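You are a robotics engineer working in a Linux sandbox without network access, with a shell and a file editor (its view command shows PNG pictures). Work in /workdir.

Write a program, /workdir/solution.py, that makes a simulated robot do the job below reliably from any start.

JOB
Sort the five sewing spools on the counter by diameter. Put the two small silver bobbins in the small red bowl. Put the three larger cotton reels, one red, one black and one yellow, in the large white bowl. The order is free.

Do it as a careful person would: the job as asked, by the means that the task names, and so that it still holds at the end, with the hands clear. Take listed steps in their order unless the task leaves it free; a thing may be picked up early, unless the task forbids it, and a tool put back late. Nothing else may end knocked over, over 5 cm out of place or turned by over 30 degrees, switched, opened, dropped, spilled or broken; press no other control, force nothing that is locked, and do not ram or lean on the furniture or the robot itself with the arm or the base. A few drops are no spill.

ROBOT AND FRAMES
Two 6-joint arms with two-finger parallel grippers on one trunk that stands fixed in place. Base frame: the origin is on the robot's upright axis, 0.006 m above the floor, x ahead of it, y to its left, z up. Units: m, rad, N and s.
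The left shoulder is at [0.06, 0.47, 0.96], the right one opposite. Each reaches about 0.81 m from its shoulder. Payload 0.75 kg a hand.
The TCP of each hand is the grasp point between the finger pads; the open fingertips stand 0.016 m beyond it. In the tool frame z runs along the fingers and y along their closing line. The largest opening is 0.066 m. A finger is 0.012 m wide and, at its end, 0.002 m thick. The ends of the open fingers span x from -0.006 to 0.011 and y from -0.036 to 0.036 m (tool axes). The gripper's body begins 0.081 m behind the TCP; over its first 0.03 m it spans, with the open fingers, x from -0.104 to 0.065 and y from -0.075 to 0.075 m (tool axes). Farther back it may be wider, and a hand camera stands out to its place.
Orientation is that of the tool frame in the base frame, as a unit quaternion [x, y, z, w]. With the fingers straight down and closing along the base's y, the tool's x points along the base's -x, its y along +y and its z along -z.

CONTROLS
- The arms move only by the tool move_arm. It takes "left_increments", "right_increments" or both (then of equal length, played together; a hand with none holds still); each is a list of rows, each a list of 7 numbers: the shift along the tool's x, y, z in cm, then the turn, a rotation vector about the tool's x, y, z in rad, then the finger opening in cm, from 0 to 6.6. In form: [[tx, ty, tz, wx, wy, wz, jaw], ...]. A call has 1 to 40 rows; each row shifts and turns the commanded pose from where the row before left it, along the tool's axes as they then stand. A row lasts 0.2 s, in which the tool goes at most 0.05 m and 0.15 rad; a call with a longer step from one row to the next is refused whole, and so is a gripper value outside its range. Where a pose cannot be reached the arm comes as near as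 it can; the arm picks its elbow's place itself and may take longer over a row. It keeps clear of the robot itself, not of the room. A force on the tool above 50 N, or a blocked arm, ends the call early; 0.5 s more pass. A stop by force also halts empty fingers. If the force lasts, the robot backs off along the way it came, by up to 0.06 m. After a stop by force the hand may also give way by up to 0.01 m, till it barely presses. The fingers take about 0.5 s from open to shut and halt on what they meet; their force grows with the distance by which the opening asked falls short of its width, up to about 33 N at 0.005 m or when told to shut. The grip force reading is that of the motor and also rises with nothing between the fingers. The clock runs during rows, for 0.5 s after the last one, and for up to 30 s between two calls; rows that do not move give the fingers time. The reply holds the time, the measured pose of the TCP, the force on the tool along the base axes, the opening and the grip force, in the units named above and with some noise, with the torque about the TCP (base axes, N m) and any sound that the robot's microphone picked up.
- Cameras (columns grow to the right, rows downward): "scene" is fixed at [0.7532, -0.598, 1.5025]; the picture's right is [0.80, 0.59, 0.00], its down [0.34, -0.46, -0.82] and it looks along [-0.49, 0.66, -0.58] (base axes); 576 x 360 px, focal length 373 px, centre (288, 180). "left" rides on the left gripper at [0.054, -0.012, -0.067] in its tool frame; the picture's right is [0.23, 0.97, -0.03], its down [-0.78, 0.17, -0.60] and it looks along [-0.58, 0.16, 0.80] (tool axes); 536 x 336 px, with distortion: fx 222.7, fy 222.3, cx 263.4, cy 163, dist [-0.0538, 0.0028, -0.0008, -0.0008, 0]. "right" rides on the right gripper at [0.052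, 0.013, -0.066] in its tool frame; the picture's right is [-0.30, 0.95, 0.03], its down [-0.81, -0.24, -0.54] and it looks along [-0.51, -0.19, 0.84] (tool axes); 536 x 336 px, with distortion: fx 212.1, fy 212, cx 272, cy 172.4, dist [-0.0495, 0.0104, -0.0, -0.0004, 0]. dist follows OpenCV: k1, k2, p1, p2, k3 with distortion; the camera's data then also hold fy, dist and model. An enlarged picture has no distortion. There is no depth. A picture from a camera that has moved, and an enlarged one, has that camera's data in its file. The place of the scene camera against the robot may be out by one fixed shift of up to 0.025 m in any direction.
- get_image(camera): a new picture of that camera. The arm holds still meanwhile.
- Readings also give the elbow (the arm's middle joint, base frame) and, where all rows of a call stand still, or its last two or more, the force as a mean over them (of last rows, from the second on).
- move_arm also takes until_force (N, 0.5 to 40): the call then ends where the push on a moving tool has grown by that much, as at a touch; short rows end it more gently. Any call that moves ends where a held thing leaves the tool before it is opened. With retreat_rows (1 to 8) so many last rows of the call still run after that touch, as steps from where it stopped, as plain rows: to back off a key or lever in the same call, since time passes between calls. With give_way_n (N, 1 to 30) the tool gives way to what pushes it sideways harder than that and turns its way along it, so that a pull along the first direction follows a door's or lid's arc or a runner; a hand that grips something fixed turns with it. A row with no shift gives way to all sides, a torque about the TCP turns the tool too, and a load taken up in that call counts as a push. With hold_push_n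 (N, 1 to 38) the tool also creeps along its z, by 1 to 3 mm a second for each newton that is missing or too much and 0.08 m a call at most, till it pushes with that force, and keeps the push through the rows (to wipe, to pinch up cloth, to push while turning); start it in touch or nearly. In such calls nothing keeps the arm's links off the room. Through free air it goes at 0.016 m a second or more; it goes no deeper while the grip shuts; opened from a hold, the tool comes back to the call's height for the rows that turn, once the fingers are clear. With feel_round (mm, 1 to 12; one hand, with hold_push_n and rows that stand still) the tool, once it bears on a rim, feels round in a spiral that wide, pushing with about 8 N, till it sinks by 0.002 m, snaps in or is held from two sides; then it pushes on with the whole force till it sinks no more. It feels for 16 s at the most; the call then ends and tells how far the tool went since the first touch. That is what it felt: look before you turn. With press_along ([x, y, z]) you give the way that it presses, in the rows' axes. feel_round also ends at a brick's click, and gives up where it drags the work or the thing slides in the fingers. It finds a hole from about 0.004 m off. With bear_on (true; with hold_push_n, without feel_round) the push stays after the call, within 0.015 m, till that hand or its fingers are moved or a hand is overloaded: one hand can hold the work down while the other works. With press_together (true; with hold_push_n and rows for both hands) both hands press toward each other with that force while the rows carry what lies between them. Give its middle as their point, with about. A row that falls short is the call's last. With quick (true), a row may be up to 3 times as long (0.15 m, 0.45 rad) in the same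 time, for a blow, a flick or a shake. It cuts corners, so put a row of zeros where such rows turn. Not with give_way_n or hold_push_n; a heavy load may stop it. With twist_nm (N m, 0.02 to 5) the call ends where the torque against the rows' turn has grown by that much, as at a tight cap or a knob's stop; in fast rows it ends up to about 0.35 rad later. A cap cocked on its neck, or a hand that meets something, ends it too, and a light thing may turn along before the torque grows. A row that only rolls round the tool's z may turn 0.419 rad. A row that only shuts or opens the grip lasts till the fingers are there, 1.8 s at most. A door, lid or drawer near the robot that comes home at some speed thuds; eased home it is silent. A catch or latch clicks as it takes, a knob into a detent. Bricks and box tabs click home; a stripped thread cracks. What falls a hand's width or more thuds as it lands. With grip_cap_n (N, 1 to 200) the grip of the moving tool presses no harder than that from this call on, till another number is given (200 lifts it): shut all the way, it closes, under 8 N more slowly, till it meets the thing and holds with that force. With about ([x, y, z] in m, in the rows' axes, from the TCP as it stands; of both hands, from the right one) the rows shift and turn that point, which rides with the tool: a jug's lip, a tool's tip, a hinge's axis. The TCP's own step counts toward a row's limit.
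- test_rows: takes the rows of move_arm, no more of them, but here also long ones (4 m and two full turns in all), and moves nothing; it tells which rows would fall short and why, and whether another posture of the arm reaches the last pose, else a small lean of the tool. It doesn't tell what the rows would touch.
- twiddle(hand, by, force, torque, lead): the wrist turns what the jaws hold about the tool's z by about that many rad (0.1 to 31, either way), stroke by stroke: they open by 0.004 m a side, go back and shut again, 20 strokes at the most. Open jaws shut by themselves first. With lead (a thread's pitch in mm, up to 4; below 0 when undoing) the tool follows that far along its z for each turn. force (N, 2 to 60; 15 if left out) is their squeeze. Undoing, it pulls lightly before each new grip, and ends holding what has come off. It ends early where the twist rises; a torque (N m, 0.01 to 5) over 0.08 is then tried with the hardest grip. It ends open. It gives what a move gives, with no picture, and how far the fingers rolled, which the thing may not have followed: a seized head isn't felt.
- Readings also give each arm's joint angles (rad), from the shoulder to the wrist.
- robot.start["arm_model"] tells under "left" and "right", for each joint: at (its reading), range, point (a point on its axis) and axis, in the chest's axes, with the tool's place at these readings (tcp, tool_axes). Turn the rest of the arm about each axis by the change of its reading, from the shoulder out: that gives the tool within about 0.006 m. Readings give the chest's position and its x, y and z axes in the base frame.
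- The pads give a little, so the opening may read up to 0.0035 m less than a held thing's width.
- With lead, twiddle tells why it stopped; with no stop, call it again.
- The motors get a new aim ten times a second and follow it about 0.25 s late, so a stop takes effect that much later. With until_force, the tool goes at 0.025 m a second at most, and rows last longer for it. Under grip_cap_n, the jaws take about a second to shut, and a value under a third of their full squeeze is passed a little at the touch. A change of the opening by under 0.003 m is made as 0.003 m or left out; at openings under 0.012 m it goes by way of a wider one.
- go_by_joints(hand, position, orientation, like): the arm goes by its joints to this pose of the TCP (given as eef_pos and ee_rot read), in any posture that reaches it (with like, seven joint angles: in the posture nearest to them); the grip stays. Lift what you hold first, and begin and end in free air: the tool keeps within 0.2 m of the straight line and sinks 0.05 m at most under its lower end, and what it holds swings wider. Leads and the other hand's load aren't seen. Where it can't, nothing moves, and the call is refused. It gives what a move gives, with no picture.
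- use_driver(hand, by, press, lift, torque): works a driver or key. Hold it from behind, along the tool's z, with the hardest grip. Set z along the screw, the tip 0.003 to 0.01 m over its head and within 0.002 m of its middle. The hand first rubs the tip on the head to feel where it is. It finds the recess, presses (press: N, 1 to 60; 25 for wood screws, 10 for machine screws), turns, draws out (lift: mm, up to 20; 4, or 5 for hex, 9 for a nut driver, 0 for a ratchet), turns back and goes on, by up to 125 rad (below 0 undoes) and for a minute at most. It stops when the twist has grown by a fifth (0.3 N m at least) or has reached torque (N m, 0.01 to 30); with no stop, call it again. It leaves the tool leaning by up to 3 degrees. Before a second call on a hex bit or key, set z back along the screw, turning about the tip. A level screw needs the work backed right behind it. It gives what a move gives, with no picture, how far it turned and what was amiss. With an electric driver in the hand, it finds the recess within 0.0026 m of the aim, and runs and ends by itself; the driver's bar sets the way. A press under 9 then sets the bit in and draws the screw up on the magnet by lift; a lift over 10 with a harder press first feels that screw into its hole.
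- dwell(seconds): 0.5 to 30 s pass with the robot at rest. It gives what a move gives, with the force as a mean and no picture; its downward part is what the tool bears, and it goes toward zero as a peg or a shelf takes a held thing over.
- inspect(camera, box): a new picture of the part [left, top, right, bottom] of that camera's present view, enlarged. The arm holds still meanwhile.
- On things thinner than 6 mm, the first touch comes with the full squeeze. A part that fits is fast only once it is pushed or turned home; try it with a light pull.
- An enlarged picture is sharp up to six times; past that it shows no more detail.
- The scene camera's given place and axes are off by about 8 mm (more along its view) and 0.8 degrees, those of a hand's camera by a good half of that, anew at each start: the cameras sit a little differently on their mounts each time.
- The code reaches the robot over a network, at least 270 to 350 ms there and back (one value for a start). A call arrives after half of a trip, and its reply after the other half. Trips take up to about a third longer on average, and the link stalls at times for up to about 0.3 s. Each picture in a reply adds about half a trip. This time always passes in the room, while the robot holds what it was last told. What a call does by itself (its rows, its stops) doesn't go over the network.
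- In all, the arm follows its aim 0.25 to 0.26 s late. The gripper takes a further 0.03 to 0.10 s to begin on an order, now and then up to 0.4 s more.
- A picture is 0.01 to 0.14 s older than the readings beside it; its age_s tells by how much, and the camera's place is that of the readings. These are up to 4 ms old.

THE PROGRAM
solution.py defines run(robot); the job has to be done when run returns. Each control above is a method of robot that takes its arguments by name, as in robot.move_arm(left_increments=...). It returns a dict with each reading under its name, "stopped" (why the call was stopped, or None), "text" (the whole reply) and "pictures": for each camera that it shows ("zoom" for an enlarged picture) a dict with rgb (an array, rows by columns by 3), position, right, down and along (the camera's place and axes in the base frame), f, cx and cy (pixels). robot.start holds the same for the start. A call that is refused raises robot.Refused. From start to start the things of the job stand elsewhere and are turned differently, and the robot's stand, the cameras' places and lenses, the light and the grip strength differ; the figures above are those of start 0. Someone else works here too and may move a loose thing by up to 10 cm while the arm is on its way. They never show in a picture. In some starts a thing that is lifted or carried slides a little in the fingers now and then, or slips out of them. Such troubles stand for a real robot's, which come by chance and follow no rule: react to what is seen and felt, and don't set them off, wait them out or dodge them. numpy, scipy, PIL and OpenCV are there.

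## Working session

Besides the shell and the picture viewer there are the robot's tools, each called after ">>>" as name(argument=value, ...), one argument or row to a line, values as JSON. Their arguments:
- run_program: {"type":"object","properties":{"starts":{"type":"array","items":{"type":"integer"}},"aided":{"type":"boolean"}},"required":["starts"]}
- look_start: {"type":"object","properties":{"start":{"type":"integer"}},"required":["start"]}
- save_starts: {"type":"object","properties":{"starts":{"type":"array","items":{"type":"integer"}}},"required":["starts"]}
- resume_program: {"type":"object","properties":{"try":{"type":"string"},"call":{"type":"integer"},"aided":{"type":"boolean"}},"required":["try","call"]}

Start 0 reads:
clock: 0.0
left_eef_pos: [0.2615, 0.1271, 1.1492]
left_ee_rot: [-0.001, 1.0, 0.006, -0.003]
left_contact_force: [-1.5, 0.9, -1.1]
left_wrist_torque: [-0.05, -0.03, -0.01]
left_width: 0.0659
left_finger_force: 0.1
left_joint angles: [1.04, 0.209, 0.0, 0.993, 0.0, 1.953, 1.04]
left_elbow: [0.121, 0.366, 1.2411]
right_eef_pos: [0.2815, -0.0741, 1.1484]
right_ee_rot: [0.0, 1.0, -0.007, -0.004]
right_contact_force: [-1.7, -3.5, -1.9]
right_wrist_torque: [0.07, -0.02, 0.02]
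right_width: 0.0659
right_finger_force: 0.1
right_joint angles: [1.061, 0.525, 0.0, 0.487, 0.0, 2.143, 1.061]
right_elbow: [0.1591, -0.2939, 1.19]
chest position: [-0.0, 0.0, 0.9601]
chest axes: [[1.0, 0.0, 0.0], [0.0, 1.0, 0.0], [0.0, 0.0, 1.0]]
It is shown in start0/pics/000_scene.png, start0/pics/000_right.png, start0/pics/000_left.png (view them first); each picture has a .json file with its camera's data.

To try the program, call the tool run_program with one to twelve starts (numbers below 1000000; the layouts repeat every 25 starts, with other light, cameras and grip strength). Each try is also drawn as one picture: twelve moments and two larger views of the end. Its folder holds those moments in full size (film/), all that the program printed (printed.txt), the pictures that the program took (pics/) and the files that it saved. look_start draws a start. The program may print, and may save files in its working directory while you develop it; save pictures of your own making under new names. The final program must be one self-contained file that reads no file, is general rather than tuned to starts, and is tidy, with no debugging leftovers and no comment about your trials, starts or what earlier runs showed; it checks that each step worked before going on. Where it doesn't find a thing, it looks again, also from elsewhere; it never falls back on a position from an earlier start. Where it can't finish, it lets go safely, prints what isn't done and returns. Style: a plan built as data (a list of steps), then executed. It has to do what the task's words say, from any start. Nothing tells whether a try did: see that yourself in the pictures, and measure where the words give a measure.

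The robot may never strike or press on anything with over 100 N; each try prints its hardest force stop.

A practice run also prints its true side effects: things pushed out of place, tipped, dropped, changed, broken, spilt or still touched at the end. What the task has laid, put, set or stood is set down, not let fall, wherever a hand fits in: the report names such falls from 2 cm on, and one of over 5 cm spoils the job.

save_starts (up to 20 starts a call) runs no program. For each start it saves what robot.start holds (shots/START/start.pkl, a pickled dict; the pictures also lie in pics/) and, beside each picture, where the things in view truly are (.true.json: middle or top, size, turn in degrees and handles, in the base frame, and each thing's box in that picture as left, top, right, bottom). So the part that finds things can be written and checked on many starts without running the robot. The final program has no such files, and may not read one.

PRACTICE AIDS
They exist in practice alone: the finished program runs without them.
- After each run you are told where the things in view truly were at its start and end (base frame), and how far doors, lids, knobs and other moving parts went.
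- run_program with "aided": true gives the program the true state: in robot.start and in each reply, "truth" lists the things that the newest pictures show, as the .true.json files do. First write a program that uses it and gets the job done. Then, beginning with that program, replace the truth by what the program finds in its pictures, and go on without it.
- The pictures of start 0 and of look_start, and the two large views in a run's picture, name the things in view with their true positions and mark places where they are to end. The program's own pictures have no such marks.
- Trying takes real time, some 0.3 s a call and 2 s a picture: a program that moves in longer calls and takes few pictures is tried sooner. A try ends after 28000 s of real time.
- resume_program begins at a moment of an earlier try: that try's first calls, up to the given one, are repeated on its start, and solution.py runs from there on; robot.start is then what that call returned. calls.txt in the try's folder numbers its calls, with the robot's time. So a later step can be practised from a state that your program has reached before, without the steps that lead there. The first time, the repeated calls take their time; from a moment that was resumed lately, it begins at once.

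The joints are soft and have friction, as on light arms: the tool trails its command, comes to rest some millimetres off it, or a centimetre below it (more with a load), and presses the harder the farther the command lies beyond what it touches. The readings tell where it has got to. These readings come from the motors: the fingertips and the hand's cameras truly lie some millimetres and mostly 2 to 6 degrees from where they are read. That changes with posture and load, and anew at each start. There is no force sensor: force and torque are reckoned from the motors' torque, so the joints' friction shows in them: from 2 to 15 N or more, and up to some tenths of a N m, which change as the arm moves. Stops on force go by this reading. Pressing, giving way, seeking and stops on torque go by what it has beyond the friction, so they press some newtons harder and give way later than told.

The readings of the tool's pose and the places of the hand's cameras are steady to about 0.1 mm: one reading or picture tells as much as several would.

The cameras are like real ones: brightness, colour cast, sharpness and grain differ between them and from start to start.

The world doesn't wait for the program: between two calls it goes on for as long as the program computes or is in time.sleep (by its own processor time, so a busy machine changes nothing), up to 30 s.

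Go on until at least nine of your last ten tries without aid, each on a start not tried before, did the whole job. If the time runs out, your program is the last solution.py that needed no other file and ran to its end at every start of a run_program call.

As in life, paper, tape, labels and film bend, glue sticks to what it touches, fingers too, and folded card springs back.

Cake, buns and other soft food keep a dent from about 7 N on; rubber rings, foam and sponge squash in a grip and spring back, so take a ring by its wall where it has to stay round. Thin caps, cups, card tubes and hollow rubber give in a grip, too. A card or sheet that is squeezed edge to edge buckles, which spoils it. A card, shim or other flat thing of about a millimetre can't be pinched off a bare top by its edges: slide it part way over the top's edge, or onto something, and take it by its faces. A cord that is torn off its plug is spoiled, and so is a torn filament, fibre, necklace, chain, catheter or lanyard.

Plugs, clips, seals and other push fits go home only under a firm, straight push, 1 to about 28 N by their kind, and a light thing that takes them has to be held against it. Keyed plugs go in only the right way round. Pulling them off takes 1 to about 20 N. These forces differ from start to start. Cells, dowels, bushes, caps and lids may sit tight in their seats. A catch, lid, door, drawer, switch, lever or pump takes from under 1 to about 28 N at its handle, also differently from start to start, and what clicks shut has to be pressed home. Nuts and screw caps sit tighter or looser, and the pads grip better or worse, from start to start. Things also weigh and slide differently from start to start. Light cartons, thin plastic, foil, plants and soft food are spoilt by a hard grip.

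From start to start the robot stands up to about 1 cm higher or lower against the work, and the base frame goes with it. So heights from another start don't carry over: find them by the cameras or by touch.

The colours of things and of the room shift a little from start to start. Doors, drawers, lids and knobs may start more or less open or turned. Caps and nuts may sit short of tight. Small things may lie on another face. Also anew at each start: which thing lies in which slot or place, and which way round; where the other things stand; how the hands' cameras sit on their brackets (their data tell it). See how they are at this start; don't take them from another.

```bash
cd /workdir; ls -laR . | head -50; cat start0/pics/*.json; nproc; python3 -c "import numpy, scipy, cv2, PIL; print(numpy.__version__, scipy.__version__, cv2.__version__)"; python3 --version
```

```text
.:
total 16
drwxr-xr-x  4 agent agent 4096 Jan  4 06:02 .
drwxr-xr-x 22 root  root  4096 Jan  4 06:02 ..
drwxr-xr-x  2 agent agent 4096 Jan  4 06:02 pics
drwxr-xr-x  3 agent agent 4096 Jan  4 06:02 start0

./pics:
total 8
drwxr-xr-x 2 agent agent 4096 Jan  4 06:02 .
drwxr-xr-x 4 agent agent 4096 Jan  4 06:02 ..

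./start0:
total 12
drwxr-xr-x 3 agent agent 4096 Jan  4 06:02 .
drwxr-xr-x 4 agent agent 4096 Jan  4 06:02 ..
drwxr-xr-x 2 agent agent 4096 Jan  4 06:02 pics

./start0/pics:
total 888
drwxr-xr-x 2 agent agent   4096 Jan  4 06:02 .
drwxr-xr-x 3 agent agent   4096 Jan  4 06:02 ..
-rw-r--r-- 1 agent agent    277 Jan  1  1970 000_left.json
-rw-r--r-- 1 agent agent 247151 Jan  1  1970 000_left.png
-rw-r--r-- 1 agent agent    274 Jan  1  1970 000_right.json
-rw-r--r-- 1 agent agent 262204 Jan  1  1970 000_right.png
-rw-r--r-- 1 agent agent    197 Jan  1  1970 000_scene.json
-rw-r--r-- 1 agent agent 369189 Jan  1  1970 000_scene.png
{"position": [0.2084, 0.1142, 1.2152], "right": [-0.2315, 0.972, 0.0413], "down": [0.7845, 0.1615, 0.5987], "along": [0.5753, 0.1711, -0.7999], "f": 222.7, "cx": 263.4, "cy": 163.0, "fy": 222.3, "dist": [-0.0538, 0.0028, -0.0008, -0.0008, 0], "model": "radial", "age_s": 0.128}{"position": [0.2302, -0.059, 1.2147], "right": [0.303, 0.952, -0.044], "down": [0.8089, -0.2325, 0.5401], "along": [0.5038, -0.1993, -0.8405], "f": 212.1, "cx": 272.0, "cy": 172.4, "fy": 212.0, "dist": [-0.0495, 0.0104, -0.0, -0.0004, 0], "model": "radial", "age_s": 0.115}{"position": [0.7532, -0.598, 1.5025], "right": [0.8046, 0.5938, 0.0], "down": [0.3414, -0.4627, -0.8181], "along": [-0.4858, 0.6583, -0.5751], "f": 372.7, "cx": 288.0, "cy": 180.0, "age_s": 0.123}2
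2.3.5 1.16.1 4.12.0
Python 3.13.15
```

View /workdir/start0/pics/000_scene.png

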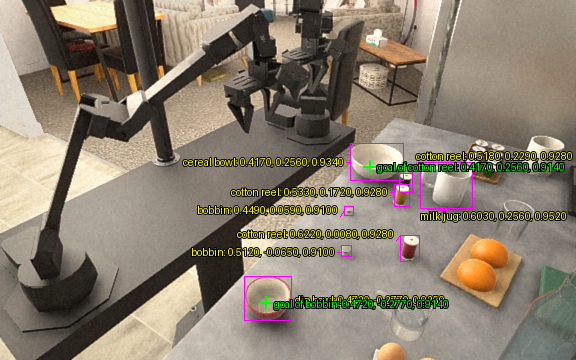

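View /workdir/start0/pics/000_right.png

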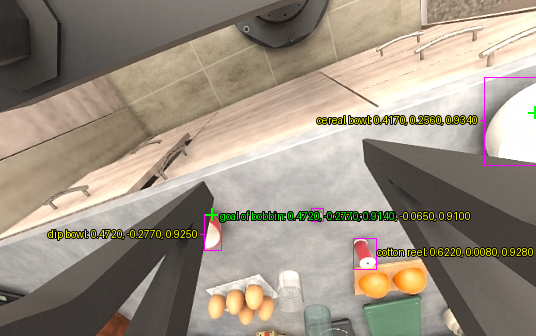

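View /workdir/start0/pics/000_left.png

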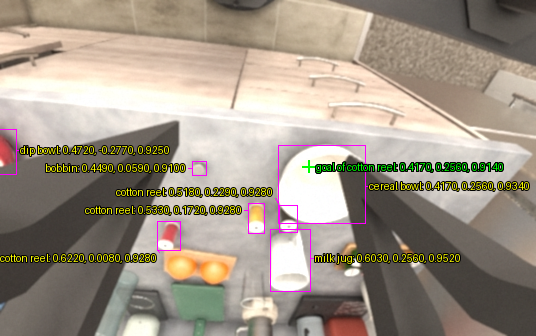

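>>> save_starts(
  starts=[0,1,2,3,4,5,6,7,8,9,10,11,12,13,14,15,16,17,18,19],
)

```text
shots/0: start.pkl, pics/000_scene.true.json, pics/000_right.true.json, pics/000_left.true.json
shots/1: start.pkl, pics/000_scene.true.json, pics/000_right.true.json, pics/000_left.true.json
shots/2: start.pkl, pics/000_scene.true.json, pics/000_right.true.json, pics/000_left.true.json
shots/3: start.pkl, pics/000_scene.true.json, pics/000_right.true.json, pics/000_left.true.json
shots/4: start.pkl, pics/000_scene.true.json, pics/000_right.true.json, pics/000_left.true.json
shots/5: start.pkl, pics/000_scene.true.json, pics/000_right.true.json, pics/000_left.true.json
shots/6: start.pkl, pics/000_scene.true.json, pics/000_right.true.json, pics/000_left.true.json
shots/7: start.pkl, pics/000_scene.true.json, pics/000_right.true.json, pics/000_left.true.json
shots/8: start.pkl, pics/000_scene.true.json, pics/000_right.true.json, pics/000_left.true.json
shots/9: start.pkl, pics/000_scene.true.json, pics/000_right.true.json, pics/000_left.true.json
shots/10: start.pkl, pics/000_scene.true.json, pics/000_right.true.json, pics/000_left.true.json
shots/11: start.pkl, pics/000_scene.true.json, pics/000_right.true.json, pics/000_left.true.json
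shots/12: start.pkl, pics/000_scene.true.json, pics/000_right.true.json, pics/000_left.true.json
shots/13: start.pkl, pics/000_scene.true.json, pics/000_right.true.json, pics/000_left.true.json
shots/14: start.pkl, pics/000_scene.true.json, pics/000_right.true.json, pics/000_left.true.json
shots/15: start.pkl, pics/000_scene.true.json, pics/000_right.true.json, pics/000_left.true.json
shots/16: start.pkl, pics/000_scene.true.json, pics/000_right.true.json, pics/000_left.true.json
shots/17: start.pkl, pics/000_scene.true.json, pics/000_right.true.json, pics/000_left.true.json
shots/18: start.pkl, pics/000_scene.true.json, pics/000_right.true.json, pics/000_left.true.json
shots/19: start.pkl, pics/000_scene.true.json, pics/000_right.true.json, pics/000_left.true.json
```

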